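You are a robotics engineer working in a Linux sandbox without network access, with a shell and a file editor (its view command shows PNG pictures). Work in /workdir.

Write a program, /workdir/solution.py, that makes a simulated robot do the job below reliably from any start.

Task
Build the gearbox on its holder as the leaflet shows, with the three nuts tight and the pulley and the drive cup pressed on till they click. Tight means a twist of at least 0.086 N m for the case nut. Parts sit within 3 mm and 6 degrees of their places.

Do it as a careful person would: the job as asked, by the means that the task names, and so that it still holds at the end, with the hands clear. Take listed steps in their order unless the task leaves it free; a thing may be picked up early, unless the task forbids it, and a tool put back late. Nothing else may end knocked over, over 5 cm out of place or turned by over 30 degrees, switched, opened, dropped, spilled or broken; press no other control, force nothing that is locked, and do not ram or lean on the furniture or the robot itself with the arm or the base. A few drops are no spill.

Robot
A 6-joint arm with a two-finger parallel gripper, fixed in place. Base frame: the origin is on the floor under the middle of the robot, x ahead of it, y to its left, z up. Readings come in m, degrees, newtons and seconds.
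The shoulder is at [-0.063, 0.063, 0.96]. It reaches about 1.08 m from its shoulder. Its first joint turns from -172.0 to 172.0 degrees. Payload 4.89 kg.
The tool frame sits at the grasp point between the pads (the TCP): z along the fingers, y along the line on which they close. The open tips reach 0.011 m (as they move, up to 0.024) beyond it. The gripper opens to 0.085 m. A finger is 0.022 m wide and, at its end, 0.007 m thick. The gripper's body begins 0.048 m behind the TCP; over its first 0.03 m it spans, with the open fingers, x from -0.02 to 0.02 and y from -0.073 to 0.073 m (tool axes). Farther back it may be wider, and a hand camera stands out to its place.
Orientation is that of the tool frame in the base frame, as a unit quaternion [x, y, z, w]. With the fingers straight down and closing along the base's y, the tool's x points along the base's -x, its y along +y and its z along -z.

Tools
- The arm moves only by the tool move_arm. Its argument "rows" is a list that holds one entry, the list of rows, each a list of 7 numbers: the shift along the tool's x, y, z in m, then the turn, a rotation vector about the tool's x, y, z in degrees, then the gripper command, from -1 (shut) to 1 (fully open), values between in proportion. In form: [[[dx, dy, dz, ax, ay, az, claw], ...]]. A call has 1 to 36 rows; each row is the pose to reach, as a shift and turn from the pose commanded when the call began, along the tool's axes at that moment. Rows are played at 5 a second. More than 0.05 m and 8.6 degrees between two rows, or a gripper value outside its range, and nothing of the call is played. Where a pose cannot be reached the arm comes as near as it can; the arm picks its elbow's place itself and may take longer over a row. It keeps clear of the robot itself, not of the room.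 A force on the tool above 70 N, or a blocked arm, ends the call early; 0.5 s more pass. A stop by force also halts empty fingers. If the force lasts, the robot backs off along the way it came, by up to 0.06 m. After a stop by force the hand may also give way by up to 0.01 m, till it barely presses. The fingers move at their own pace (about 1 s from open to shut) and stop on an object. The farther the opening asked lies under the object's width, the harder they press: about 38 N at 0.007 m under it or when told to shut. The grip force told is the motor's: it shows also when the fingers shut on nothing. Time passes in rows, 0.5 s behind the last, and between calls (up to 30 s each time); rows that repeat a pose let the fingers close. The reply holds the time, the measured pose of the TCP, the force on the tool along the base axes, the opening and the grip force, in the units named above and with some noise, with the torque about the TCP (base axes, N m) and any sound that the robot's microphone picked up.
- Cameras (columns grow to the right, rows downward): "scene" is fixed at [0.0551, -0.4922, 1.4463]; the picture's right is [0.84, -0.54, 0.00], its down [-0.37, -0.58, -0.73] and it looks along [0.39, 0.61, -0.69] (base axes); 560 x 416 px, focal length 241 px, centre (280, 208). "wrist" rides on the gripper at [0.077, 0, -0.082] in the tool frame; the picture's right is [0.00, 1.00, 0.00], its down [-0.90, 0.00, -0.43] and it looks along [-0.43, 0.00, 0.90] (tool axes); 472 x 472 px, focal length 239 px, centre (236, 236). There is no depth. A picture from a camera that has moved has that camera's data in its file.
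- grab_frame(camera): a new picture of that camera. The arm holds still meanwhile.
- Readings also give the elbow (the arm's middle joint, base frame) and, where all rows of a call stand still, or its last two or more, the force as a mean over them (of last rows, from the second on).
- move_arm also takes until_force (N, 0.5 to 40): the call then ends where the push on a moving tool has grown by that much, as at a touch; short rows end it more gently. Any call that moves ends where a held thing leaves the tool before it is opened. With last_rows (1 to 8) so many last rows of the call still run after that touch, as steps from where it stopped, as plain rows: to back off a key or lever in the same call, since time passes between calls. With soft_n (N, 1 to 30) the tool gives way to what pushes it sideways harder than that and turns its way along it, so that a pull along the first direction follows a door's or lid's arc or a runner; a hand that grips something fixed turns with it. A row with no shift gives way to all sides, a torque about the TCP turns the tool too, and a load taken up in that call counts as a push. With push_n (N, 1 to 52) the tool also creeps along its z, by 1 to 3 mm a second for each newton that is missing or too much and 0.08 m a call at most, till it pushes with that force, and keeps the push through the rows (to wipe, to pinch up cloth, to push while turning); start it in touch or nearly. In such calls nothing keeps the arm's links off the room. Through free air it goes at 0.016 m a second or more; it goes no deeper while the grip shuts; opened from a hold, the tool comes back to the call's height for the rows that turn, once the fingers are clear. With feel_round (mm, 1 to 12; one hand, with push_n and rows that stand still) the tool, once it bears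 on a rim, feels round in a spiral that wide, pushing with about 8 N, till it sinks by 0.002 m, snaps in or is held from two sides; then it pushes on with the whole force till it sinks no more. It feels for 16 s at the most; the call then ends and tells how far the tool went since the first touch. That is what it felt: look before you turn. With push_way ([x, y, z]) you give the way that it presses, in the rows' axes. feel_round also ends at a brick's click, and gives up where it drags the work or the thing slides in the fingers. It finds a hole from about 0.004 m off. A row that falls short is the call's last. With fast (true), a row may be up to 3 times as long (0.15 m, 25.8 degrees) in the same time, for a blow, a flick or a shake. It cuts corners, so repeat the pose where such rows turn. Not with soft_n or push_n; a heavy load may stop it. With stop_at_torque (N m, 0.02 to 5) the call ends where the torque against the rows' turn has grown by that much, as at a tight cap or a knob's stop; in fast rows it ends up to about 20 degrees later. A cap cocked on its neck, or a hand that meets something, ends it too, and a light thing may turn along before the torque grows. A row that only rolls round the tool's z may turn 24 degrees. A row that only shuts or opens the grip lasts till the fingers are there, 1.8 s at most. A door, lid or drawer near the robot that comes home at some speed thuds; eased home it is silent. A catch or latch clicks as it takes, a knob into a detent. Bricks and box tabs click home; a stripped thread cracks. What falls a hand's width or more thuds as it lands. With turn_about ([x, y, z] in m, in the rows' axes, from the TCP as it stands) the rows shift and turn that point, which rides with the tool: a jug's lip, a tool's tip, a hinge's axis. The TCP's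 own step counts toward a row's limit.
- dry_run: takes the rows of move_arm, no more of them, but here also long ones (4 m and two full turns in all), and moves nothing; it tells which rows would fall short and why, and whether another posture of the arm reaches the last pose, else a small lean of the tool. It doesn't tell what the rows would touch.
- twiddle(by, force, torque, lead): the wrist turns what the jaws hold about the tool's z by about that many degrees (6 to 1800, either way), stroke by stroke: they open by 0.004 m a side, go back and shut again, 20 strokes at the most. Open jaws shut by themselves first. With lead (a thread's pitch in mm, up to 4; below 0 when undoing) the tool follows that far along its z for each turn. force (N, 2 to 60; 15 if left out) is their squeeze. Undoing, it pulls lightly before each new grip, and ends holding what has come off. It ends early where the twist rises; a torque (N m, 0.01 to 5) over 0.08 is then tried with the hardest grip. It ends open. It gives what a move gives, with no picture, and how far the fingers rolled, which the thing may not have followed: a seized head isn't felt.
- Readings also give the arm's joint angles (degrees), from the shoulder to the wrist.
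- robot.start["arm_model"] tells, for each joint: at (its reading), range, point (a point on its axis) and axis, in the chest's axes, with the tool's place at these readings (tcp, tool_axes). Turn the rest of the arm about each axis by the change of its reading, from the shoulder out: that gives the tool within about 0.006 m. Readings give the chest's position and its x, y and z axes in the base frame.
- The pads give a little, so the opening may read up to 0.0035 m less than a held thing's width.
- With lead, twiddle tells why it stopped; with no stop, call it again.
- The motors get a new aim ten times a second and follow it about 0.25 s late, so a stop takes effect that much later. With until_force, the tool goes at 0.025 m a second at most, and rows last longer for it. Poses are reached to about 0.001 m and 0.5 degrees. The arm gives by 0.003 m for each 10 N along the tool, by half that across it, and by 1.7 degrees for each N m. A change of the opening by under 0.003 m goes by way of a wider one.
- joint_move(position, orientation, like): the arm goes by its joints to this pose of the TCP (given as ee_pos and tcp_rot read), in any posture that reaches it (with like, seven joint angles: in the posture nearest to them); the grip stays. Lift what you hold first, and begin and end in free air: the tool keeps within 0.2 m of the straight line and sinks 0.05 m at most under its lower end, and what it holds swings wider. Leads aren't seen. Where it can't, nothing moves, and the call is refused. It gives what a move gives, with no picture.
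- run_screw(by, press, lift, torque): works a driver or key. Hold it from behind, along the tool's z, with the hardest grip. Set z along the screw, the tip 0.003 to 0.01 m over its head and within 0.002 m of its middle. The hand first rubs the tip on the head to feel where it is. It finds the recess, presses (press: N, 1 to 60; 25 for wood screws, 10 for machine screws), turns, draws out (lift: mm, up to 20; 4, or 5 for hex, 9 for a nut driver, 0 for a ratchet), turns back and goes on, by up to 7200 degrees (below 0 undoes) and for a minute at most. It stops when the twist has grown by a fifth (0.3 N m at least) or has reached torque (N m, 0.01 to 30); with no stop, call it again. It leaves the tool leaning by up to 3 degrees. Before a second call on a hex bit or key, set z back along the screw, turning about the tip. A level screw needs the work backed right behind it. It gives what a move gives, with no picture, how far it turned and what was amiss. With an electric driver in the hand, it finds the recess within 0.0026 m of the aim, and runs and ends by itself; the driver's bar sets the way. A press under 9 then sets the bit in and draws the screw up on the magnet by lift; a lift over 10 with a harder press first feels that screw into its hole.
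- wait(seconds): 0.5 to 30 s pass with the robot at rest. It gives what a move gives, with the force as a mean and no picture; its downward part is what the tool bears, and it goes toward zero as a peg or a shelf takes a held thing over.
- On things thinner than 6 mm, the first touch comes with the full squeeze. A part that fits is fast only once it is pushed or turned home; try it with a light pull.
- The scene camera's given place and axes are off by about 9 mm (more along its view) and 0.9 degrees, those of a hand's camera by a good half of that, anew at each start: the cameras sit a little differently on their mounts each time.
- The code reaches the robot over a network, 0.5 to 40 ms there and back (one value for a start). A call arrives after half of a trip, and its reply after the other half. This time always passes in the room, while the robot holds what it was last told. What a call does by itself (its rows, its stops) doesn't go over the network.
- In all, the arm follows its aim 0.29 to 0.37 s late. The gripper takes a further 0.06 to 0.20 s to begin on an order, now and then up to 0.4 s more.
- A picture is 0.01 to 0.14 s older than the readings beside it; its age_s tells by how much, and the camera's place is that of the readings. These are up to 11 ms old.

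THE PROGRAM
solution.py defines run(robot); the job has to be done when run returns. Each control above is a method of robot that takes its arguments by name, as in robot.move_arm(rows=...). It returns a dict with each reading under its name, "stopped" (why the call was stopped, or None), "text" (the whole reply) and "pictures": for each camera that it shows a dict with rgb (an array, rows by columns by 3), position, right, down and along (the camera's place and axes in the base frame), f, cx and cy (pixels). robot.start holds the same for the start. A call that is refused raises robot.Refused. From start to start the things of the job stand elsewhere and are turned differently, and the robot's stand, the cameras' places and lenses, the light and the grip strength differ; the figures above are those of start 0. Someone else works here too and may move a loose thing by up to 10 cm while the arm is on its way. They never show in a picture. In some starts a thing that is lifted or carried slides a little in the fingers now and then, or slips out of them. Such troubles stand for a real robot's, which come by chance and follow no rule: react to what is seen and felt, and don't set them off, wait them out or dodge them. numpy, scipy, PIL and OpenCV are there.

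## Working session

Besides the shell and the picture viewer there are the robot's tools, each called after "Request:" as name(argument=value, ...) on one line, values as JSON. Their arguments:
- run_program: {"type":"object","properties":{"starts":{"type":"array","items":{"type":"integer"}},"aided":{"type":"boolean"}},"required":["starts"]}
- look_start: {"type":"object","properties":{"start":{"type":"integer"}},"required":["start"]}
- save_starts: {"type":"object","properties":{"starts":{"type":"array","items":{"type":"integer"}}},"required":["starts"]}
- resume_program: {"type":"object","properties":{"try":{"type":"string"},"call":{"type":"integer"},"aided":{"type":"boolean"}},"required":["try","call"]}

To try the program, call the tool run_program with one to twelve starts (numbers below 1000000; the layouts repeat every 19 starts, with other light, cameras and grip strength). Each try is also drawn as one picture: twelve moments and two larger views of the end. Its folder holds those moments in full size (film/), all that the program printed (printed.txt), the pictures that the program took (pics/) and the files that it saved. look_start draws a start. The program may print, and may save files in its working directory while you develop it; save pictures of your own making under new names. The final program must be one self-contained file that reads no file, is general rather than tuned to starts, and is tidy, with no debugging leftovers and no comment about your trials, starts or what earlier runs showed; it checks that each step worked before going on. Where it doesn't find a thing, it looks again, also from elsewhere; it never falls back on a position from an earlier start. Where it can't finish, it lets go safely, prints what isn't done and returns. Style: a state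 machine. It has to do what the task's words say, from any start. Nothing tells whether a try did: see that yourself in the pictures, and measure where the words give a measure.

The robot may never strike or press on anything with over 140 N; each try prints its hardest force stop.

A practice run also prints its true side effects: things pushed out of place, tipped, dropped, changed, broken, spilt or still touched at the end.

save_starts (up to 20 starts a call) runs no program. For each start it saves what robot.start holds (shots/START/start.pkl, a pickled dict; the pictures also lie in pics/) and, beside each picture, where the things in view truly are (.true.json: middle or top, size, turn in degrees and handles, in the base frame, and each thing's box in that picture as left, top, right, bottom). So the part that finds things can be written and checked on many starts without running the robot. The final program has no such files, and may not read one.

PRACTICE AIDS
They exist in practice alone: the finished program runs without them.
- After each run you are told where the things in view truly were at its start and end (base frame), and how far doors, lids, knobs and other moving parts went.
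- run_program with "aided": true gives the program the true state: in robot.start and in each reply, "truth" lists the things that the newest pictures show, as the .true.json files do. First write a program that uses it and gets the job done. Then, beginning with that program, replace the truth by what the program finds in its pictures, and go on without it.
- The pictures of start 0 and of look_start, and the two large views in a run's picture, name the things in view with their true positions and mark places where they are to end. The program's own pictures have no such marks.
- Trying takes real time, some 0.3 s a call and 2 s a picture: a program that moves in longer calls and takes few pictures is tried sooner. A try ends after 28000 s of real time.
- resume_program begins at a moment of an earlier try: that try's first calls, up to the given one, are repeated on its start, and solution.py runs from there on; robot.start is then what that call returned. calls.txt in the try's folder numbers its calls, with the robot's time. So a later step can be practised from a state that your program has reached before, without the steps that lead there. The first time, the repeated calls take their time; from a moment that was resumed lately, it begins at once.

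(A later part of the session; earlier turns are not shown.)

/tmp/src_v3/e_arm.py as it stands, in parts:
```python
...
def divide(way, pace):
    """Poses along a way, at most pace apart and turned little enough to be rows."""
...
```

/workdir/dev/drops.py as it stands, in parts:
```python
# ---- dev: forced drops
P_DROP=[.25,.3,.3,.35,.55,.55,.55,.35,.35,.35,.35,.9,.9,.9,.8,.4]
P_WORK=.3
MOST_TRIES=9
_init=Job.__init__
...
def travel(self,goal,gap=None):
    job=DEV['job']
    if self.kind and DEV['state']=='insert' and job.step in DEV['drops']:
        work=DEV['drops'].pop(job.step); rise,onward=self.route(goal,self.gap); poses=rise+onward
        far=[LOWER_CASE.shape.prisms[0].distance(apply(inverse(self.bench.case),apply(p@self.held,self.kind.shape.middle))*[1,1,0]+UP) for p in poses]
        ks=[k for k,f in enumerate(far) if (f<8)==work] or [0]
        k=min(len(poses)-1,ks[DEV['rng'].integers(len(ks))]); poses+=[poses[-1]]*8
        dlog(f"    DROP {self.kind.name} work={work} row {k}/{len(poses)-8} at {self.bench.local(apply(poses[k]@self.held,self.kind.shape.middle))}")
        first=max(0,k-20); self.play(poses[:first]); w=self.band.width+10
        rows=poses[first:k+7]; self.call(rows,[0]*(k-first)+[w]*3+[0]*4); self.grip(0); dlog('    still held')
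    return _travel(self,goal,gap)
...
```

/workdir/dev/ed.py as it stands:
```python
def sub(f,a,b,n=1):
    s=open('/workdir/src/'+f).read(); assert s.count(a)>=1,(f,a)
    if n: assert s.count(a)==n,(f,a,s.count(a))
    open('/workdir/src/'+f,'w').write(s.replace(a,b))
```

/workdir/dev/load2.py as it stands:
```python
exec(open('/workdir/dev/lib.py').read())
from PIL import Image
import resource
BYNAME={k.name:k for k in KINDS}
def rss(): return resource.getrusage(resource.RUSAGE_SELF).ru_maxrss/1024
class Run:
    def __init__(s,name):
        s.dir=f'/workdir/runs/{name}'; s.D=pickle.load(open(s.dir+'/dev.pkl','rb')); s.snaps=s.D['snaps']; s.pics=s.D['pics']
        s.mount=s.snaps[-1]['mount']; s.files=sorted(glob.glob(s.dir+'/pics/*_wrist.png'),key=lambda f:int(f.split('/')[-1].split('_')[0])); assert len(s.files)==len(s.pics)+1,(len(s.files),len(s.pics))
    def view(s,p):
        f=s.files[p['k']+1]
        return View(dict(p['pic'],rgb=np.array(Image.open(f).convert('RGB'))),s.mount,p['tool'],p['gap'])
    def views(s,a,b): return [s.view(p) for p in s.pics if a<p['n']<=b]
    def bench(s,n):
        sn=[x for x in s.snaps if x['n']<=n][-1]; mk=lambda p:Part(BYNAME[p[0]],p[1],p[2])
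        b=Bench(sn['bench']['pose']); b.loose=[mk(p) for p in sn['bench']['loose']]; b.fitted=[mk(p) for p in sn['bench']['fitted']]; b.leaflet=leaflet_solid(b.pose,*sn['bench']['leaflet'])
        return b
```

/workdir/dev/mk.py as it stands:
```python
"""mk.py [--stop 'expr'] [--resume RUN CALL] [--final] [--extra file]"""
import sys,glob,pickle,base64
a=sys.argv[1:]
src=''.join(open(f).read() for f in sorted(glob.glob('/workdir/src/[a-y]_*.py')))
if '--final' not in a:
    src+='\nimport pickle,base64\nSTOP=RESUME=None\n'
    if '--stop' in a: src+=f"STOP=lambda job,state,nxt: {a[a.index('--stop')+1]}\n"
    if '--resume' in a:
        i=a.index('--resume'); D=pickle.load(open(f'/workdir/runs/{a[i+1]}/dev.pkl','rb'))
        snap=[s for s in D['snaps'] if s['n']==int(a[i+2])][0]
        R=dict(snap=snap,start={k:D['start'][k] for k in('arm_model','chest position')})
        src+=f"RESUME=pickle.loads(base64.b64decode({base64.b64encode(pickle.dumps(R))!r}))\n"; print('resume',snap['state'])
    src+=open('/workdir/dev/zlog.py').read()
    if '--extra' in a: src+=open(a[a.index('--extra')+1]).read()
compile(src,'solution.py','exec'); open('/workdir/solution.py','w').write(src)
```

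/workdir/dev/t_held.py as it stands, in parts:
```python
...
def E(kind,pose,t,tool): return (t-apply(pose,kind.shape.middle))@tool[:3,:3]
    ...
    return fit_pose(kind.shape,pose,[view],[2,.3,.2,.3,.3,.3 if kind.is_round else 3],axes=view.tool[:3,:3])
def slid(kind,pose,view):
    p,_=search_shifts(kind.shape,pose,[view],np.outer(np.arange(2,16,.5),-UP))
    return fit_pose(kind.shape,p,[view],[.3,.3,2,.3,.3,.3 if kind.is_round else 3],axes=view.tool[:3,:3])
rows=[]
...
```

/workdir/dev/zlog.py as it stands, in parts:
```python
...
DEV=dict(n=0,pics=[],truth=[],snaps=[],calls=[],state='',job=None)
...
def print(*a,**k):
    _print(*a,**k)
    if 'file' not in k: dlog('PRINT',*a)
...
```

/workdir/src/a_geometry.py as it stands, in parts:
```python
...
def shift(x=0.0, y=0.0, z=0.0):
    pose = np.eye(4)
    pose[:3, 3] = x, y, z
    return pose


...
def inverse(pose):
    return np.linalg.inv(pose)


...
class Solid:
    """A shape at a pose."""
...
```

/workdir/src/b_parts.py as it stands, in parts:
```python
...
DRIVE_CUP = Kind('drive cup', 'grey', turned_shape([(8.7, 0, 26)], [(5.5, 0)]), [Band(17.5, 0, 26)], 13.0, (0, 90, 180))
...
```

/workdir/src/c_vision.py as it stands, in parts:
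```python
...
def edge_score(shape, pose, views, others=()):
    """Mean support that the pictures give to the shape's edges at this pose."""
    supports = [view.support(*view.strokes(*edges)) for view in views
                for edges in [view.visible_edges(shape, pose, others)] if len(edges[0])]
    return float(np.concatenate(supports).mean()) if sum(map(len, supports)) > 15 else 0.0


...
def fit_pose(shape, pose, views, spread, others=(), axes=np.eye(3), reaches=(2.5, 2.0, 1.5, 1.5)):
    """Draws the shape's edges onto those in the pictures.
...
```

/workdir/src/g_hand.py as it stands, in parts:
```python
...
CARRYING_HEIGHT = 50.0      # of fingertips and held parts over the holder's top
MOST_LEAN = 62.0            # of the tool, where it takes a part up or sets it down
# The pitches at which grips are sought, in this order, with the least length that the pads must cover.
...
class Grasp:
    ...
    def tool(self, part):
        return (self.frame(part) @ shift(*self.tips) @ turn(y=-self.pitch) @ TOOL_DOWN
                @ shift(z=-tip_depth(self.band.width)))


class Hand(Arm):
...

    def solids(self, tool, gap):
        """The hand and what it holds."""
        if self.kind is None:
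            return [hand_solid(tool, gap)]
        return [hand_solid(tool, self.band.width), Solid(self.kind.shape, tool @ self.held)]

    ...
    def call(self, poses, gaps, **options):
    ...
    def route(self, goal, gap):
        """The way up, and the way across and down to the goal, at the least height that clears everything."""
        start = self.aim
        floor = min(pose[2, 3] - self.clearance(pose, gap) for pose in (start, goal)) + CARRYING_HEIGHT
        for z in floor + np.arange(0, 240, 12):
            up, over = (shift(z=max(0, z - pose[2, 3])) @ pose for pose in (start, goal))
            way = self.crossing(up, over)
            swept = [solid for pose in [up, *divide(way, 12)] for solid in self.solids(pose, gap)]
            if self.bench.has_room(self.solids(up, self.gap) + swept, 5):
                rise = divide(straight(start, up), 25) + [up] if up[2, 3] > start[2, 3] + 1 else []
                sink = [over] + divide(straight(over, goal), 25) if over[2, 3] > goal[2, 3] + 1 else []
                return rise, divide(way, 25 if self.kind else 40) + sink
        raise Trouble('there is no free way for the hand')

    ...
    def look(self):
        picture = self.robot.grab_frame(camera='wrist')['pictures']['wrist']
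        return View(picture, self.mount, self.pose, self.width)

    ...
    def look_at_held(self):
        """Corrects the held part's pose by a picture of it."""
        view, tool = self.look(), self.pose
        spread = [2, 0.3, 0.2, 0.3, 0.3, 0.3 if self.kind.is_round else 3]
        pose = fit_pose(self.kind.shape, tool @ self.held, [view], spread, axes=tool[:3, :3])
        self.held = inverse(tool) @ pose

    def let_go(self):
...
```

```bash
cd /workdir; python - <<'EOF'
s=open('dev/t_held.py').read()
s=s[:s.index('def slid')]+'''
def new(kind,pose,view,sx,sz,bias):
    sp=[sx,.3,sz,.3,.3,.3 if kind.is_round else 3]
    fits=[fit_pose(kind.shape,shift(z=-z)@pose,[view],sp,axes=view.tool[:3,:3]) for z in range(0,13,3)]
    return max(fits,key=lambda q:edge_score(kind.shape,q,[view])-bias*abs(q[2,3]-pose[2,3]))
for par in((.3,.5,.004),(.5,.3,.004),(.3,1.5,.004)):
    print(par); rows=[]
    for d,n,st,kind,v,pose,t in S:
        if d=='47' and kind is DRIVE_CUP: continue
        b=new(kind,pose,v,*par); e0,eb=(E(kind,q,t,v.tool) for q in(pose,b)); rows.append(eb)
        if abs(e0[2])>2 or abs(eb[2])>1.6 or abs(eb[0])>1.3: print('  ',d,n,st,kind.name,'prior',e0[::2].round(1),'new',eb[::2].round(1))
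    print(len(rows),np.mean(rows,0),np.std(rows,0))
'''
open('dev/t_held.py','w').write(s)
EOF
python dev/t_held.py
```

```text
(0.3, 0.5, 0.004)
   38 510 set_aside small carrier prior [-0.1 -1. ] new [ 2.1 -3.2]
   38 725 set_aside drive cup prior [ 0.2 -1.6] new [ 0.4 -1.6]
   47 877 insert belt pulley prior [ 0.  -0.3] new [ 0.9 -1.7]
   83 199 insert top shaft prior [-0.5  9.3] new [-0.5  0.3]
   83 209 insert top shaft prior [0.9 5.3] new [0.9 5.3]
   83 217 set_aside top shaft prior [0.5 3.7] new [0.5 3.6]
   83 394 insert small carrier prior [ 0.2 -0.7] new [ 1.  -2.2]
   87 707 insert belt pulley prior [ 0.9 -0.7] new [ 1.6 -2.1]
   88 385 insert idler gear prior [-1.4  4.7] new [-1.4  1.6]
   88 398 insert idler gear prior [-1.9  1.4] new [-1.7  2. ]
258 [ 0.02 -0.09 -0.13] [0.46 0.32 0.69]
(0.5, 0.3, 0.004)
   38 510 set_aside small carrier prior [-0.1 -1. ] new [ 2.  -3.1]
   38 725 set_aside drive cup prior [ 0.2 -1.6] new [ 0.5 -1.7]
   47 877 insert belt pulley prior [ 0.  -0.3] new [ 1.7 -2.8]
   83 199 insert top shaft prior [-0.5  9.3] new [-1.   3.2]
   83 209 insert top shaft prior [0.9 5.3] new [ 0.3 -0.9]
   83 217 set_aside top shaft prior [0.5 3.7] new [0.4 3.7]
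   83 394 insert small carrier prior [ 0.2 -0.7] new [ 1.8 -3.3]
   86 239 set_aside differential gear prior [ 0.6 -0.4] new [ 1.3 -0.3]
   87 617 insert case nut prior [-0.2 -0.7] new [ 1.3 -3.3]
   87 707 insert belt pulley prior [ 0.9 -0.7] new [ 2.4 -3.2]
   88 385 insert idler gear prior [-1.4  4.7] new [-1.4  1.6]
   88 398 insert idler gear prior [-1.9  1.4] new [-1.3  1.6]
258 [ 0.09 -0.09 -0.23] [0.51 0.32 0.7 ]
(0.3, 1.5, 0.004)
   38 510 set_aside small carrier prior [-0.1 -1. ] new [ 2.1 -3.3]
   83 199 insert top shaft prior [-0.5  9.3] new [-0.6  1.8]
   83 209 insert top shaft prior [0.9 5.3] new [ 1.  -2.1]
   83 217 set_aside top shaft prior [0.5 3.7] new [ 0.5 -1.8]
   84 252 insert differential gear prior [-0.2  0.4] new [-0.2  1.6]
   86 447 insert case nut prior [1.1 0.2] new [ 1.3 -0.5]
   88 385 insert idler gear prior [-1.4  4.7] new [-1.3  1.5]
   88 398 insert idler gear prior [-1.9  1.4] new [-1.9  2.5]
258 [ 0.   -0.09 -0.14] [0.46 0.32 0.63]
```

```bash
cd /workdir; python - <<'EOF'
exec(open('/workdir/dev/ed.py').read())
sub('g_hand.py','''        """Corrects the held part's pose by a picture of it."""
        view, tool = self.look(), self.pose
        spread = [2, 0.3, 0.2, 0.3, 0.3, 0.3 if self.kind.is_round else 3]
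        pose = fit_pose(self.kind.shape, tool @ self.held, [view], spread, axes=tool[:3, :3])
        self.held = inverse(tool) @ pose
''','''        """Corrects the held part's pose by a picture of it; it may have slid in the fingers."""
        views, tool, shape = [self.look()], self.pose, self.kind.shape
        spread, before = [0.35, 0.3, 1.5, 0.3, 0.3, 0.3 if self.kind.is_round else 3], tool @ self.held
        fits = [fit_pose(shape, shift(z=z) @ before, views, spread, axes=tool[:3, :3]) for z in range(-12, 4, 3)]
        best = max(fits, key=lambda pose: edge_score(shape, pose, views) - 0.004 * abs(pose - before)[2, 3])
        self.held = inverse(tool) @ best
''')
sub('g_hand.py','''            swept = [solid for pose in [up, *divide(way, 12)] for solid in self.solids(pose, gap)]
''','''            swept = [solid for pose in [up, *divide(way, 12)] for solid in self.solids(pose, gap, SLIDE)]
''')
sub('g_hand.py','''    def solids(self, tool, gap):
        """The hand and what it holds."""
''','''    def solids(self, tool, gap, slide=0.0):
        """The hand and what it holds, which may have slid down by so much."""
''')
sub('g_hand.py',"Solid(self.kind.shape, tool @ self.held)]","Solid(self.kind.shape, shift(z=-slide) @ tool @ self.held)]")
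sub('g_hand.py',"MOST_LEAN = 62.0 ","SLIDE = 6.0                 # how much room is left under a carried part, in case it slides in the fingers\nMOST_LEAN = 62.0 ")
s=open('dev/t_held.py').read().replace("for z in range(0,13,3)","for z in range(-3,13,3)").replace("((.3,.5,.004),(.5,.3,.004),(.3,1.5,.004))","((.35,1.5,.004),)")
open('dev/t_held.py','w').write(s)
s=open('dev/drops.py').read()
s=s.replace("P_DROP=[.25,.3,.3,.35,.55,.55,.55,.35,.35,.35,.35,.9,.9,.9,.8,.4]\nP_WORK=.3\nMOST_TRIES=9","P_DROP=[.15,.75,.75,.75,.1,.15,.1,.1,.8,.8,.8,.8,.8,.8,.25,.25]\nP_WORK=.1\nMOST_TRIES=11")
s=s.replace("k=min(len(poses)-1,ks[DEV['rng'].integers(len(ks))])","ks=[k for k in ks if k>=len(rise)-2] or ks; k=min(len(poses)-1,ks[DEV['rng'].integers(len(ks))])")
s=s.replace("rows=poses[first:k+7]; self.call(rows,[0]*(k-first)+[w]*3+[0]*4)","rows=poses[first:k+3]; rows+=rows[-1:]*4; self.call(rows,[0]*(k-first)+[w]*3+[0]*4)")
open('dev/drops.py','w').write(s)
EOF
python dev/t_held.py; python dev/t_fake.py 3; python dev/mk.py --extra dev/drops.py
```

```text
(0.35, 1.5, 0.004)
   38 200 insert top shaft prior [-0.3 -0.5] new [-0.4  1.7]
   38 510 set_aside small carrier prior [-0.1 -1. ] new [ 2.1 -3.3]
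   38 725 set_aside drive cup prior [ 0.2 -1.6] new [ 0.4 -1.7]
   83 199 insert top shaft prior [-0.5  9.3] new [-0.6  1.9]
   83 209 insert top shaft prior [0.9 5.3] new [ 1.  -2.1]
   83 217 set_aside top shaft prior [0.5 3.7] new [ 0.5 -1.8]
   84 252 insert differential gear prior [-0.2  0.4] new [-0.2  1.6]
   86 239 set_aside differential gear prior [ 0.6 -0.4] new [1.6 0.5]
   86 447 insert case nut prior [1.1 0.2] new [ 1.4 -0.6]
   88 385 insert idler gear prior [-1.4  4.7] new [-1.3  1.5]
   88 398 insert idler gear prior [-1.9  1.4] new [-1.9  2.5]
   88 440 insert differential gear prior [-0.   0.2] new [-0.4  2. ]
   90 195 insert top shaft prior [-0.4 -0.6] new [-0.4  2.2]
258 [ 0.02 -0.09 -0.13] [0.47 0.32 0.7 ]
The gearbox is built.
369 calls 3092 rows 10 s
```

```bash
cd /workdir; sed -i 's/for z in range(-12, 4, 3)\]/for z in range(-12, 1, 3)]/' src/g_hand.py; python dev/mk.py --extra dev/drops.py; grep -n "range(-12" solution.py
```

```text
1355:        fits = [fit_pose(shape, shift(z=z) @ before, views, spread, axes=tool[:3, :3]) for z in range(-12, 1, 3)]
```

Request:
run_program(starts=[96,97,98,100,102,104,105,108,109,110,111,113], aided=true)

```text
start 96: the program ran to its end; ended at 1371 s after 762 calls; force stops 0; side effects: none; picture: runs/022_start96/film.png
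truly, at the start (base frame, m): lower gear case middle [0.497, 0.528, 0.762], turned -5.0 degrees; upper gear case middle [0.6, 0.009, 0.753], turned 171.0 degrees; large ball bearing middle [0.677, 0.2, 0.745], turned 100.0 degrees; differential gear middle [0.661, 0.277, 0.765], turned 98.0 degrees; large bearing carrier middle [0.369, 0.334, 0.746], turned -156.0 degrees; small ball bearing middle [0.729, 0.501, 0.745], turned 105.0 degrees; idler gear middle [0.669, 0.118, 0.758], turned 77.0 degrees; small bearing carrier middle [0.735, 0.365, 0.748], turned -23.0 degrees; small ball bearing middle [0.601, 0.499, 0.745], turned 137.0 degrees; top shaft middle [0.506, 0.319, 0.765], turned 179.0 degrees; small bearing carrier middle [0.726, 0.265, 0.748], turned 53.0 degrees; case nut middle [0.529, 0.175, 0.75], turned -87.0 degrees; case nut middle [0.722, 0.306, 0.75], turned 167.0 degrees; belt pulley middle [0.446, 0.29, 0.746], turned 100.0 degrees; drive cup middle [0.608, 0.151, 0.755], turned -105.0 degrees
truly, at the end (base frame, m): lower gear case middle [0.583, 0.304, 0.77], turned -90.0 degrees; upper gear case middle [0.583, 0.304, 0.771], turned -91.0 degrees; large bearing carrier middle [0.584, 0.335, 0.783], turned -101.0 degrees; small bearing carrier middle [0.583, 0.303, 0.783], turned 32.0 degrees; small bearing carrier middle [0.583, 0.28, 0.783], turned 78.0 degrees; case nut middle [0.604, 0.318, 0.789], turned -167.0 degrees; case nut middle [0.722, 0.144, 0.75], turned -153.0 degrees; case nut middle [0.681, 0.331, 0.749], turned -72.0 degrees; belt pulley middle [0.583, 0.28, 0.796], turned 176.0 degrees; drive cup middle [0.584, 0.336, 0.803], turned -24.0 degrees; leaflet middle [0.899, 0.335, 0.873], turned -89.0 degrees
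insert: the small bearing slipped out of the fingers
insert: the small carrier slipped out of the fingers
insert: the small carrier slipped out of the fingers
insert: the large carrier slipped out of the fingers
insert: the case nut slipped out of the fingers
The gearbox is built.

start 97: the program ran to its end; ended at 1805 s after 1042 calls; force stops 0; side effects: none; picture: runs/022_start97/film.png
truly, at the start (base frame, m): lower gear case middle [0.237, -0.546, 0.762], turned -39.0 degrees; upper gear case middle [0.47, -0.861, 0.753], turned -30.0 degrees; large ball bearing middle [0.468, -0.773, 0.745], turned -79.0 degrees; differential gear middle [0.446, -0.441, 0.764], turned 50.0 degrees; large bearing carrier middle [0.208, -0.651, 0.746], turned 15.0 degrees; small ball bearing middle [0.364, -0.535, 0.745], turned -112.0 degrees; idler gear middle [0.39, -0.461, 0.758], turned -8.0 degrees; small bearing carrier middle [0.518, -0.671, 0.748], turned 154.0 degrees; small ball bearing middle [0.537, -0.608, 0.745], turned 126.0 degrees; top shaft middle [0.474, -0.648, 0.765], turned 5.0 degrees; small bearing carrier middle [0.36, -0.823, 0.748], turned 157.0 degrees; case nut middle [0.473, -0.341, 0.748], turned -44.0 degrees; case nut middle [0.471, -0.719, 0.75], turned 125.0 degrees; case nut middle [0.397, -0.96, 0.75], turned -130.0 degrees; belt pulley middle [0.291, -0.898, 0.748], turned -174.0 degrees; drive cup middle [0.215, -0.714, 0.753], turned 157.0 degrees
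truly, at the end (base frame, m): lower gear case middle [0.383, -0.696, 0.77], turned -90.0 degrees; upper gear case middle [0.383, -0.695, 0.771], turned -90.0 degrees; large bearing carrier middle [0.383, -0.663, 0.783], turned 137.0 degrees; idler gear middle [0.383, -0.696, 0.772], turned -33.0 degrees; small bearing carrier middle [0.383, -0.72, 0.783], turned 123.0 degrees; top shaft middle [0.383, -0.72, 0.779], turned -11.0 degrees; small bearing carrier middle [0.383, -0.696, 0.783], turned 127.0 degrees; case nut middle [0.404, -0.682, 0.789], turned 129.0 degrees; case nut middle [0.397, -0.96, 0.75], turned -130.0 degrees; belt pulley middle [0.383, -0.72, 0.796], turned -175.0 degrees; drive cup middle [0.383, -0.663, 0.803], turned 156.0 degrees; leaflet middle [0.7, -0.699, 0.873], turned -89.0 degrees
insert: the lower case slipped out of the fingers
insert: the small bearing slipped out of the fingers
insert: the top shaft slipped out of the fingers
insert: the upper case slipped out of the fingers
insert: the small carrier slipped out of the fingers
insert: the small carrier slipped out of the fingers
insert: the large carrier slipped out of the fingers
The gearbox is built.

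start 98: the program ran to its end; ended at 2451 s after 1088 calls; force stops 0; side effects: none; picture: runs/022_start98/film.png
truly, at the start (base frame, m): lower gear case middle [0.603, 0.583, 0.762], turned 47.0 degrees; upper gear case middle [0.723, 0.235, 0.753], turned 75.0 degrees; large ball bearing middle [0.625, 0.243, 0.745], turned -41.0 degrees; differential gear middle [0.842, 0.647, 0.765], turned 76.0 degrees; large bearing carrier middle [0.836, 0.478, 0.748], turned 158.0 degrees; idler gear middle [0.831, 0.274, 0.758], turned 139.0 degrees; small bearing carrier middle [0.771, 0.335, 0.748], turned -114.0 degrees; top shaft middle [0.781, 0.388, 0.765], turned -80.0 degrees; case nut middle [0.507, 0.403, 0.748], turned 119.0 degrees; case nut middle [0.632, 0.194, 0.75], turned 162.0 degrees; belt pulley middle [0.541, 0.346, 0.746], turned -14.0 degrees; foam wheel middle [0.683, -0.26, 0.826], turned -90.0 degrees; new gear middle [0.683, -0.26, 0.796], turned -90.0 degrees; stripped gear middle [0.698, -0.095, 0.759], turned -90.0 degrees
truly, at the end (base frame, m): lower gear case middle [0.683, 0.354, 0.77], turned -90.0 degrees; upper gear case middle [0.683, 0.354, 0.771], turned -90.0 degrees; large bearing carrier middle [0.683, 0.387, 0.783], turned 27.0 degrees; idler gear middle [0.682, 0.353, 0.772], turned -142.0 degrees; small bearing carrier middle [0.682, 0.33, 0.783], turned -37.0 degrees; small bearing carrier middle [0.797, 0.358, 0.752], turned 71.0 degrees; case nut middle [0.703, 0.368, 0.789], turned 7.0 degrees; case nut middle [0.853, 0.589, 0.75], turned 15.0 degrees; case nut middle [0.658, 0.235, 0.749], turned 169.0 degrees; belt pulley middle [0.683, 0.33, 0.796], turned 57.0 degrees; drive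 cup middle [0.683, 0.387, 0.803], turned -54.0 degrees; leaflet middle [0.999, 0.318, 0.873], turned -89.0 degrees
insert: the lower case slipped out of the fingers
insert: the small bearing slipped out of the fingers
insert: the small bearing slipped out of the fingers
insert: the large bearing slipped out of the fingers
insert: the small carrier slipped out of the fingers
insert: the small carrier slipped out of the fingers
check: the small carrier does not sit in its place
choose: there is no way to grip the small carrier
choose: there is no way to grip the small carrier
choose: there is no way to grip the small carrier
choose: there is no way to grip the small carrier
choose: there is no way to grip the small carrier
choose: there is no way to grip the small carrier
choose: there is no way to grip the small carrier
choose: there is no way to grip the small carrier
choose: there is no way to grip the small carrier
choose: there is no way to grip the small carrier
DEVFAIL small carrier at 33, 0 mm
insert: the large carrier slipped out of the fingers
insert: the case nut slipped out of the fingers
The gearbox is built.

start 100: the program ran to its end; ended at 1970 s after 940 calls; force stops 0; side effects: none; picture: runs/022_start100/film.png
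truly, at the start (base frame, m): lower gear case middle [0.55, 0.498, 0.762], turned 94.0 degrees; upper gear case middle [0.447, 0.197, 0.752], turned -138.0 degrees; large ball bearing middle [0.698, 0.325, 0.745], turned 42.0 degrees; differential gear middle [0.543, 0.352, 0.773], turned 47.0 degrees; large bearing carrier middle [0.417, 0.098, 0.746], turned -61.0 degrees; small ball bearing middle [0.365, 0.363, 0.743], turned -134.0 degrees; idler gear middle [0.398, 0.475, 0.756], turned 117.0 degrees; small bearing carrier middle [0.579, 0.146, 0.748], turned 125.0 degrees; top shaft middle [0.579, 0.282, 0.773], turned 44.0 degrees; small bearing carrier middle [0.646, 0.188, 0.748], turned -100.0 degrees; case nut middle [0.555, 0.412, 0.75], turned -165.0 degrees; case nut middle [0.438, 0.409, 0.748], turned -106.0 degrees; case nut middle [0.637, 0.112, 0.75], turned 109.0 degrees; belt pulley middle [0.693, 0.247, 0.748], turned 88.0 degrees; drive cup middle [0.513, 0.105, 0.755], turned -13.0 degrees; leaflet middle [0.896, 0.317, 0.873], turned -91.0 degrees
truly, at the end (base frame, m): lower gear case middle [0.583, 0.304, 0.77], turned -90.0 degrees; upper gear case middle [0.583, 0.304, 0.771], turned -90.0 degrees; large bearing carrier middle [0.583, 0.336, 0.783], turned 28.0 degrees; small bearing carrier middle [0.583, 0.28, 0.783], turned -150.0 degrees; small bearing carrier middle [0.583, 0.304, 0.783], turned -111.0 degrees; case nut middle [0.555, 0.412, 0.75], turned -165.0 degrees; case nut middle [0.438, 0.409, 0.748], turned -106.0 degrees; case nut middle [0.563, 0.318, 0.789], turned 136.0 degrees; belt pulley middle [0.583, 0.28, 0.796], turned 165.0 degrees; drive cup middle [0.583, 0.337, 0.803], turned 89.0 degrees; leaflet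 middle [0.896, 0.317, 0.873], turned -91.0 degrees
pick: the fingers met something beside the small bearing
insert: the small bearing slipped out of the fingers
pick: the fingers met something beside the small bearing
insert: the small bearing slipped out of the fingers
pick: the fingers met something beside the top shaft
insert: the small carrier slipped out of the fingers
check: the small carrier does not sit in its place
pick: the small carrier is not where it was
pick: the small carrier is not where it was
insert: the small carrier slipped out of the fingers
insert: the case nut slipped out of the fingers
The gearbox is built.

start 102: the program ran to its end; ended at 1579 s after 850 calls; force stops 0; side effects: none; picture: runs/022_start102/film.png
truly, at the start (base frame, m): lower gear case middle [0.556, -0.471, 0.763], turned -136.0 degrees; upper gear case middle [0.214, -0.948, 0.753], turned -143.0 degrees; large ball bearing middle [0.228, -0.741, 0.745], turned -55.0 degrees; differential gear middle [0.442, -0.734, 0.765], turned 153.0 degrees; large bearing carrier middle [0.372, -0.573, 0.748], turned 14.0 degrees; small ball bearing middle [0.302, -0.65, 0.745], turned 24.0 degrees; idler gear middle [0.6, -0.688, 0.758], turned 106.0 degrees; small ball bearing middle [0.275, -0.578, 0.743], turned -123.0 degrees; top shaft middle [0.331, -0.601, 0.765], turned 41.0 degrees; small bearing carrier middle [0.209, -0.575, 0.746], turned -114.0 degrees; case nut middle [0.372, -0.411, 0.748], turned -143.0 degrees; case nut middle [0.315, -0.494, 0.748], turned 148.0 degrees; case nut middle [0.446, -0.489, 0.75], turned 56.0 degrees; belt pulley middle [0.339, -0.832, 0.748], turned 172.0 degrees; drive cup middle [0.278, -0.846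, 0.755], turned -78.0 degrees
truly, at the end (base frame, m): lower gear case middle [0.344, -0.692, 0.77], turned -135.0 degrees; upper gear case middle [0.344, -0.693, 0.771], turned -135.0 degrees; large bearing carrier middle [0.367, -0.67, 0.783], turned 24.0 degrees; small bearing carrier middle [0.327, -0.709, 0.783], turned -34.0 degrees; small bearing carrier middle [0.343, -0.693, 0.783], turned 67.0 degrees; case nut middle [0.372, -0.411, 0.748], turned -143.0 degrees; case nut middle [0.34, -0.668, 0.789], turned -129.0 degrees; case nut middle [0.446, -0.489, 0.75], turned 56.0 degrees; belt pulley middle [0.328, -0.709, 0.796], turned -66.0 degrees; drive cup middle [0.367, -0.67, 0.803], turned -125.0 degrees; leaflet middle [0.554, -0.928, 0.873], turned -135.0 degrees
insert: the small bearing slipped out of the fingers
insert: the top shaft slipped out of the fingers
insert: the small carrier slipped out of the fingers
check: the small carrier does not sit in its place
insert: the small carrier slipped out of the fingers
insert: the large carrier slipped out of the fingers
insert: the case nut slipped out of the fingers
check: the case nut does not sit in its place
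insert: the belt pulley slipped out of the fingers
check: the belt pulley does not sit in its place
The gearbox is built.

start 104: the program ran to its end; ended at 1645 s after 881 calls; force stops 0; side effects: none; picture: runs/022_start104/film.png
truly, at the start (base frame, m): lower gear case middle [0.4, 0.385, 0.76], turned -106.0 degrees; upper gear case middle [0.612, 0.177, 0.753], turned 14.0 degrees; differential gear middle [0.695, 0.609, 0.764], turned -176.0 degrees; large bearing carrier middle [0.495, 0.346, 0.746], turned -57.0 degrees; small ball bearing middle [0.727, 0.197, 0.745], turned -152.0 degrees; idler gear middle [0.756, 0.33, 0.758], turned -107.0 degrees; small bearing carrier middle [0.647, 0.501, 0.748], turned -114.0 degrees; small ball bearing middle [0.785, 0.621, 0.745], turned -53.0 degrees; top shaft middle [0.793, 0.515, 0.765], turned -171.0 degrees; small bearing carrier middle [0.629, 0.096, 0.748], turned 91.0 degrees; case nut middle [0.796, 0.103, 0.75], turned 119.0 degrees; case nut middle [0.494, 0.608, 0.748], turned 73.0 degrees; belt pulley middle [0.749, 0.269, 0.748], turned -176.0 degrees; drive cup middle [0.485, 0.268, 0.753], turned -133.0 degrees
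truly, at the end (base frame, m): lower gear case middle [0.633, 0.354, 0.77], turned -90.0 degrees; upper gear case middle [0.633, 0.354, 0.771], turned -90.0 degrees; large bearing carrier middle [0.633, 0.386, 0.783], turned 7.0 degrees; small bearing carrier middle [0.633, 0.33, 0.783], turned -53.0 degrees; small bearing carrier middle [0.633, 0.353, 0.783], turned 30.0 degrees; case nut middle [0.653, 0.368, 0.789], turned 53.0 degrees; case nut middle [0.494, 0.608, 0.748], turned 73.0 degrees; case nut middle [0.796, 0.552, 0.75], turned 163.0 degrees; belt pulley middle [0.633, 0.33, 0.796], turned -97.0 degrees; drive cup middle [0.633, 0.386, 0.803], turned -61.0 degrees; leaflet middle [0.944, 0.311, 0.873], turned -90.0 degrees
pick: the fingers did not close on the small bearing
insert: the small bearing slipped out of the fingers
insert: the small bearing slipped out of the fingers
insert: the large bearing slipped out of the fingers
pick: the upper case is not where it was
insert: the small carrier slipped out of the fingers
insert: the small carrier slipped out of the fingers
insert: the large carrier slipped out of the fingers
insert: the case nut slipped out of the fingers
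The gearbox is built.

start 105: the program ran to its end; ended at 1486 s after 841 calls; force stops 0; side effects: none; picture: runs/022_start105/film.png
truly, at the start (base frame, m): lower gear case middle [0.474, 0.512, 0.762], turned 171.0 degrees; upper gear case middle [0.506, 0.169, 0.753], turned 178.0 degrees; large ball bearing middle [0.655, 0.223, 0.745], turned -125.0 degrees; differential gear middle [0.781, 0.685, 0.765], turned -19.0 degrees; large bearing carrier middle [0.744, 0.346, 0.748], turned 135.0 degrees; idler gear middle [0.458, 0.41, 0.756], turned 42.0 degrees; small bearing carrier middle [0.705, 0.187, 0.748], turned 117.0 degrees; small ball bearing middle [0.602, 0.539, 0.745], turned 56.0 degrees; small bearing carrier middle [0.513, 0.416, 0.746], turned 135.0 degrees; case nut middle [0.494, 0.328, 0.748], turned 94.0 degrees; case nut middle [0.798, 0.604, 0.75], turned -140.0 degrees; case nut middle [0.588, 0.664, 0.75], turned -165.0 degrees; belt pulley middle [0.724, 0.455, 0.748], turned 156.0 degrees; drive cup middle [0.668, 0.591, 0.755], turned 86.0 degrees
truly, at the end (base frame, m): lower gear case middle [0.633, 0.404, 0.77], turned -90.0 degrees; upper gear case middle [0.633, 0.404, 0.771], turned -91.0 degrees; large bearing carrier middle [0.633, 0.436, 0.783], turned -158.0 degrees; small bearing carrier middle [0.633, 0.38, 0.783], turned -167.0 degrees; small bearing carrier middle [0.632, 0.403, 0.783], turned 168.0 degrees; case nut middle [0.564, 0.286, 0.749], turned -7.0 degrees; case nut middle [0.633, 0.551, 0.75], turned -134.0 degrees; case nut middle [0.633, 0.354, 0.789], turned -150.0 degrees; belt pulley middle [0.633, 0.38, 0.796], turned 174.0 degrees; drive cup middle [0.633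, 0.436, 0.803], turned 127.0 degrees; leaflet middle [0.943, 0.376, 0.873], turned -90.0 degrees
insert: the small bearing slipped out of the fingers
insert: the large bearing slipped out of the fingers
pick: the large bearing is not where it was
insert: the small carrier slipped out of the fingers
insert: the case nut slipped out of the fingers
insert: the drive cup slipped out of the fingers
The gearbox is built.

start 108: the program ran to its end; ended at 1548 s after 826 calls; force stops 0; side effects: none; picture: runs/022_start108/film.png
truly, at the start (base frame, m): lower gear case middle [0.642, 0.596, 0.762], turned 74.0 degrees; upper gear case middle [0.662, 0.148, 0.753], turned 149.0 degrees; large ball bearing middle [0.842, 0.516, 0.745], turned 58.0 degrees; differential gear middle [0.827, 0.591, 0.764], turned -30.0 degrees; large bearing carrier middle [0.768, 0.27, 0.748], turned -64.0 degrees; idler gear middle [0.652, 0.482, 0.758], turned 34.0 degrees; small bearing carrier middle [0.637, 0.241, 0.748], turned 82.0 degrees; small ball bearing middle [0.841, 0.402, 0.745], turned 155.0 degrees; top shaft middle [0.744, 0.346, 0.765], turned 161.0 degrees; case nut middle [0.844, 0.128, 0.75], turned -170.0 degrees; case nut middle [0.775, 0.395, 0.75], turned 168.0 degrees; case nut middle [0.761, 0.208, 0.75], turned 148.0 degrees; belt pulley middle [0.717, 0.239, 0.748], turned -12.0 degrees; drive cup middle [0.514, 0.474, 0.753], turned -54.0 degrees; stripped gear middle [0.698, -0.095, 0.759], turned -90.0 degrees; foam wheel middle [0.683, -0.26, 0.826], turned -90.0 degrees
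truly, at the end (base frame, m): lower gear case middle [0.683, 0.354, 0.77], turned -90.0 degrees; upper gear case middle [0.683, 0.354, 0.771], turned -90.0 degrees; large bearing carrier middle [0.683, 0.386, 0.783], turned 35.0 degrees; small bearing carrier middle [0.683, 0.33, 0.783], turned 168.0 degrees; small bearing carrier middle [0.683, 0.354, 0.783], turned 126.0 degrees; case nut middle [0.844, 0.128, 0.75], turned -170.0 degrees; case nut middle [0.703, 0.368, 0.789], turned 77.0 degrees; case nut middle [0.761, 0.208, 0.75], turned 148.0 degrees; belt pulley middle [0.683, 0.33, 0.796], turned 74.0 degrees; drive cup middle [0.683, 0.386, 0.803], turned 1.0 degrees; leaflet middle [0.999, 0.375, 0.873], turned -89.0 degrees
insert: the lower case slipped out of the fingers
insert: the small bearing slipped out of the fingers
insert: the large bearing slipped out of the fingers
set_aside: the large bearing slipped out of the fingers
insert: the small carrier slipped out of the fingers
insert: the small carrier slipped out of the fingers
insert: the large carrier slipped out of the fingers
The gearbox is built.

start 109: the program ran to its end; ended at 2122 s after 1089 calls; force stops 0; side effects: gear nut on the floor; picture: runs/022_start109/film.png
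truly, at the start (base frame, m): lower gear case middle [0.297, -0.491, 0.76], turned 163.0 degrees; upper gear case middle [0.174, -0.621, 0.751], turned -148.0 degrees; large ball bearing middle [0.519, -0.555, 0.745], turned -109.0 degrees; differential gear middle [0.409, -0.786, 0.765], turned 156.0 degrees; large bearing carrier middle [0.322, -0.822, 0.748], turned -111.0 degrees; small ball bearing middle [0.245, -0.736, 0.745], turned -166.0 degrees; idler gear middle [0.521, -0.425, 0.756], turned -81.0 degrees; small bearing carrier middle [0.25, -0.864, 0.748], turned -127.0 degrees; small ball bearing middle [0.448, -0.737, 0.745], turned 169.0 degrees; top shaft middle [0.26, -0.814, 0.765], turned -102.0 degrees; small bearing carrier middle [0.36, -0.891, 0.748], turned 153.0 degrees; case nut middle [0.409, -0.6, 0.75], turned 9.0 degrees; case nut middle [0.678, -0.548, 0.748], turned 172.0 degrees; case nut middle [0.481, -0.614, 0.75], turned -54.0 degrees; belt pulley middle [0.387, -0.846, 0.748], turned 100.0 degrees; drive cup middle [0.212, -0.78, 0.755], turned 91.0 degrees
truly, at the end (base frame, m): lower gear case middle [0.344, -0.692, 0.77], turned -135.0 degrees; upper gear case middle [0.344, -0.692, 0.771], turned -135.0 degrees; large bearing carrier middle [0.367, -0.669, 0.783], turned 169.0 degrees; small bearing carrier middle [0.343, -0.693, 0.783], turned -78.0 degrees; small bearing carrier middle [0.327, -0.709, 0.783], turned 121.0 degrees; case nut middle [0.34, -0.668, 0.789], turned 57.0 degrees; belt pulley middle [0.327, -0.709, 0.796], turned 79.0 degrees; drive cup middle [0.367, -0.669, 0.803], turned 48.0 degrees; leaflet middle [0.57, -0.9, 0.873], turned -135.0 degrees
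insert: the small bearing slipped out of the fingers
check: the small bearing does not sit in its place
insert: the idler gear slipped out of the fingers
insert: the small carrier slipped out of the fingers
check: the small carrier does not sit in its place
pick: the fingers did not close on the small carrier
insert: the small carrier slipped out of the fingers
insert: the large carrier slipped out of the fingers
insert: the case nut slipped out of the fingers
check: the case nut does not sit in its place
check: the case nut does not sit in its place
check: the case nut does not sit in its place
The gearbox is built.

start 110: the program ran to its end; ended at 1337 s after 706 calls; force stops 0; side effects: none; picture: runs/022_start110/film.png
truly, at the start (base frame, m): lower gear case middle [0.617, -0.018, 0.762], turned -160.0 degrees; upper gear case middle [0.865, 0.113, 0.753], turned -136.0 degrees; large ball bearing middle [0.512, 0.191, 0.745], turned 82.0 degrees; differential gear middle [0.723, 0.436, 0.763], turned -157.0 degrees; small ball bearing middle [0.538, 0.031, 0.743], turned -36.0 degrees; idler gear middle [0.541, 0.264, 0.758], turned -139.0 degrees; small ball bearing middle [0.825, 0.155, 0.745], turned 60.0 degrees; small bearing carrier middle [0.941, 0.073, 0.748], turned -84.0 degrees; case nut middle [0.55, 0.326, 0.748], turned 42.0 degrees; case nut middle [0.623, 0.14, 0.75], turned 38.0 degrees; belt pulley middle [0.812, -0.077, 0.748], turned 94.0 degrees; lap transponder middle [0.448, 0.399, 0.749], turned -45.0 degrees; thumb nut middle [0.414, 0.351, 0.75], turned -45.0 degrees; thumb nut middle [0.38, 0.385, 0.75], turned -45.0 degrees; bumper plate middle [0.504, 0.49, 0.756], turned -45.0 degrees; pod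 plate middle [0.362, 0.32, 0.755], turned -45.0 degrees
truly, at the end (base frame, m): lower gear case middle [0.763, 0.061, 0.77], turned -46.0 degrees; upper gear case middle [0.763, 0.061, 0.771], turned -46.0 degrees; large bearing carrier middle [0.74, 0.084, 0.783], turned -9.0 degrees; small bearing carrier middle [0.78, 0.044, 0.783], turned 166.0 degrees; small bearing carrier middle [0.763, 0.061, 0.783], turned 146.0 degrees; case nut middle [0.682, 0.138, 0.749], turned 118.0 degrees; case nut middle [0.739, 0.057, 0.789], turned -90.0 degrees; case nut middle [0.728, -0.149, 0.748], turned 69.0 degrees; belt pulley middle [0.78, 0.045, 0.796], turned 62.0 degrees; drive cup middle [0.74, 0.084, 0.803], turned -26.0 degrees; leaflet middle [0.975, 0.282, 0.873], turned -45.0 degrees
insert: the large bearing slipped out of the fingers
insert: the small carrier slipped out of the fingers
insert: the small carrier slipped out of the fingers
check: the small carrier does not sit in its place
insert: the large carrier slipped out of the fingers
insert: the case nut slipped out of the fingers
check: the case nut does not sit in its place
The gearbox is built.

start 111: the program ran to its end; ended at 1614 s after 815 calls; force stops 0; side effects: none; picture: runs/022_start111/film.png
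truly, at the start (base frame, m): lower gear case middle [0.486, 0.137, 0.762], turned -36.0 degrees; upper gear case middle [0.442, 0.299, 0.751], turned 77.0 degrees; differential gear middle [0.583, 0.356, 0.764], turned -84.0 degrees; large bearing carrier middle [0.691, 0.079, 0.748], turned 110.0 degrees; idler gear middle [0.71, 0.266, 0.758], turned 9.0 degrees; small bearing carrier middle [0.663, 0.148, 0.748], turned -147.0 degrees; top shaft middle [0.77, 0.173, 0.765], turned 5.0 degrees; small bearing carrier middle [0.776, 0.089, 0.748], turned 119.0 degrees; case nut middle [0.456, 0.032, 0.748], turned -105.0 degrees; drive cup middle [0.601, 0.01, 0.755], turned -178.0 degrees; foam wheel middle [0.633, -0.36, 0.826], turned -90.0 degrees; new gear middle [0.633, -0.36, 0.796], turned -90.0 degrees; stripped gear middle [0.648, -0.195, 0.759], turned -90.0 degrees
truly, at the end (base frame, m): lower gear case middle [0.633, 0.254, 0.77], turned -91.0 degrees; upper gear case middle [0.632, 0.254, 0.771], turned -90.0 degrees; large bearing carrier middle [0.633, 0.286, 0.783], turned -145.0 degrees; small bearing carrier middle [0.633, 0.23, 0.783], turned -127.0 degrees; small bearing carrier middle [0.632, 0.253, 0.783], turned -137.0 degrees; case nut middle [0.612, 0.268, 0.789], turned 128.0 degrees; case nut middle [0.679, 0.39, 0.75], turned -4.0 degrees; case nut middle [0.456, 0.032, 0.748], turned -105.0 degrees; belt pulley middle [0.633, 0.23, 0.796], turned 99.0 degrees; drive cup middle [0.633, 0.286, 0.803], turned -76.0 degrees; leaflet middle [0.944, 0.289, 0.873], turned -88.0 degrees
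insert: the lower case slipped out of the fingers
insert: the small bearing slipped out of the fingers
check: the small bearing does not sit in its place
insert: the small bearing slipped out of the fingers
insert: the large bearing slipped out of the fingers
check: the large bearing does not sit in its place
insert: the differential gear slipped out of the fingers
insert: the small carrier slipped out of the fingers
insert: the small carrier slipped out of the fingers
insert: the large carrier slipped out of the fingers
insert: the drive cup slipped out of the fingers
The gearbox is built.

start 113: the program ran to its end; ended at 1374 s after 588 calls; force stops 0; side effects: none; picture: runs/022_start113/film.png
truly, at the start (base frame, m): lower gear case middle [0.187, 0.688, 0.762], turned 67.0 degrees; upper gear case middle [0.35, 0.373, 0.753], turned 3.0 degrees; large ball bearing middle [0.124, 0.749, 0.745], turned 2.0 degrees; differential gear middle [0.218, 0.846, 0.764], turned -132.0 degrees; large bearing carrier middle [0.223, 0.592, 0.748], turned 170.0 degrees; small ball bearing middle [0.33, 0.79, 0.745], turned -159.0 degrees; idler gear middle [0.363, 0.541, 0.766], turned 59.0 degrees; small bearing carrier middle [0.469, 0.492, 0.748], turned -65.0 degrees; small ball bearing middle [0.064, 0.778, 0.743], turned 90.0 degrees; top shaft middle [0.39, 0.755, 0.765], turned 41.0 degrees; small bearing carrier middle [0.489, 0.545, 0.748], turned 27.0 degrees; case nut middle [0.441, 0.599, 0.75], turned -135.0 degrees; case nut middle [0.419, 0.454, 0.75], turned 118.0 degrees; case nut middle [0.44, 0.684, 0.75], turned -24.0 degrees; drive cup middle [0.591, 0.522, 0.755], turned 171.0 degrees; thumb nut middle [-0.011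, 0.846, 0.75], turned -45.0 degrees
truly, at the end (base frame, m): lower gear case middle [0.342, 0.56, 0.774], turned -56.0 degrees; upper gear case middle [0.35, 0.373, 0.753], turned 3.0 degrees; large ball bearing middle [0.124, 0.749, 0.745], turned 2.0 degrees; large bearing carrier middle [0.223, 0.592, 0.748], turned 170.0 degrees; small ball bearing middle [0.33, 0.79, 0.745], turned -159.0 degrees; idler gear middle [0.274, 0.577, 0.763], turned 123.0 degrees; small bearing carrier middle [0.469, 0.492, 0.748], turned -65.0 degrees; small ball bearing middle [0.236, 0.659, 0.745], turned 114.0 degrees; top shaft middle [0.39, 0.755, 0.765], turned 41.0 degrees; case nut middle [0.441, 0.599, 0.75], turned -135.0 degrees; case nut middle [0.419, 0.454, 0.75], turned 118.0 degrees; case nut middle [0.44, 0.684, 0.75], turned -24.0 degrees; belt pulley middle [0.512, 0.399, 0.748], turned 175.0 degrees; leaflet middle [0.504, 0.828, 0.873], turned -46.0 degrees
insert: a move fell short: None
check: the lower case does not sit in its place
check: the lower case does not sit in its place
check: the lower case does not sit in its place
check: the lower case does not sit in its place
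DEVFAIL lower case at 0, 0 mm
insert: the small bearing slipped out of the fingers
insert: the small bearing does not go in
set_aside: the small bearing slipped out of the fingers
insert: the small bearing does not go in
insert: the small bearing does not go in
insert: the small bearing does not go in
insert: the small bearing does not go in
Not done: small bearing at 56, 0 mm
Not done: small bearing at 33, 0 mm
Not done: large bearing at 0, 0 mm
Not done: top shaft at 56, 0 mm
Not done: idler gear at 33, 0 mm
Not done: differential gear at 0, 0 mm
Not done: upper case at 0, 0 mm
Not done: small carrier at 56, 0 mm
Not done: small carrier at 33, 0 mm
Not done: large carrier at 0, 0 mm
Not done: case nut at 82, 0 mm
Not done: drive cup at 0, 0 mm
Not done: belt pulley at 56, 0 mm
```

```bash
cd /workdir; ls; ls runs | tail -30; wc -l src/*
```

```text
dev
pics
runs
shots
solution.py
src
start0
020_start67
020_start68
020_start69
020_start70
020_start71
020_start74
021_start76
021_start77
021_start80
021_start82
021_start83
021_start84
021_start86
021_start87
021_start88
021_start89
021_start90
021_start93
022_start100
022_start102
022_start104
022_start105
022_start108
022_start109
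022_start110
022_start111
022_start113
022_start96
022_start97
022_start98
  237 src/a_geometry.py
  146 src/b_parts.py
  210 src/c_vision.py
  129 src/d_bench.py
  136 src/e_arm.py
  233 src/f_room.py
  328 src/g_hand.py
  338 src/h_job.py
 1757 total
```

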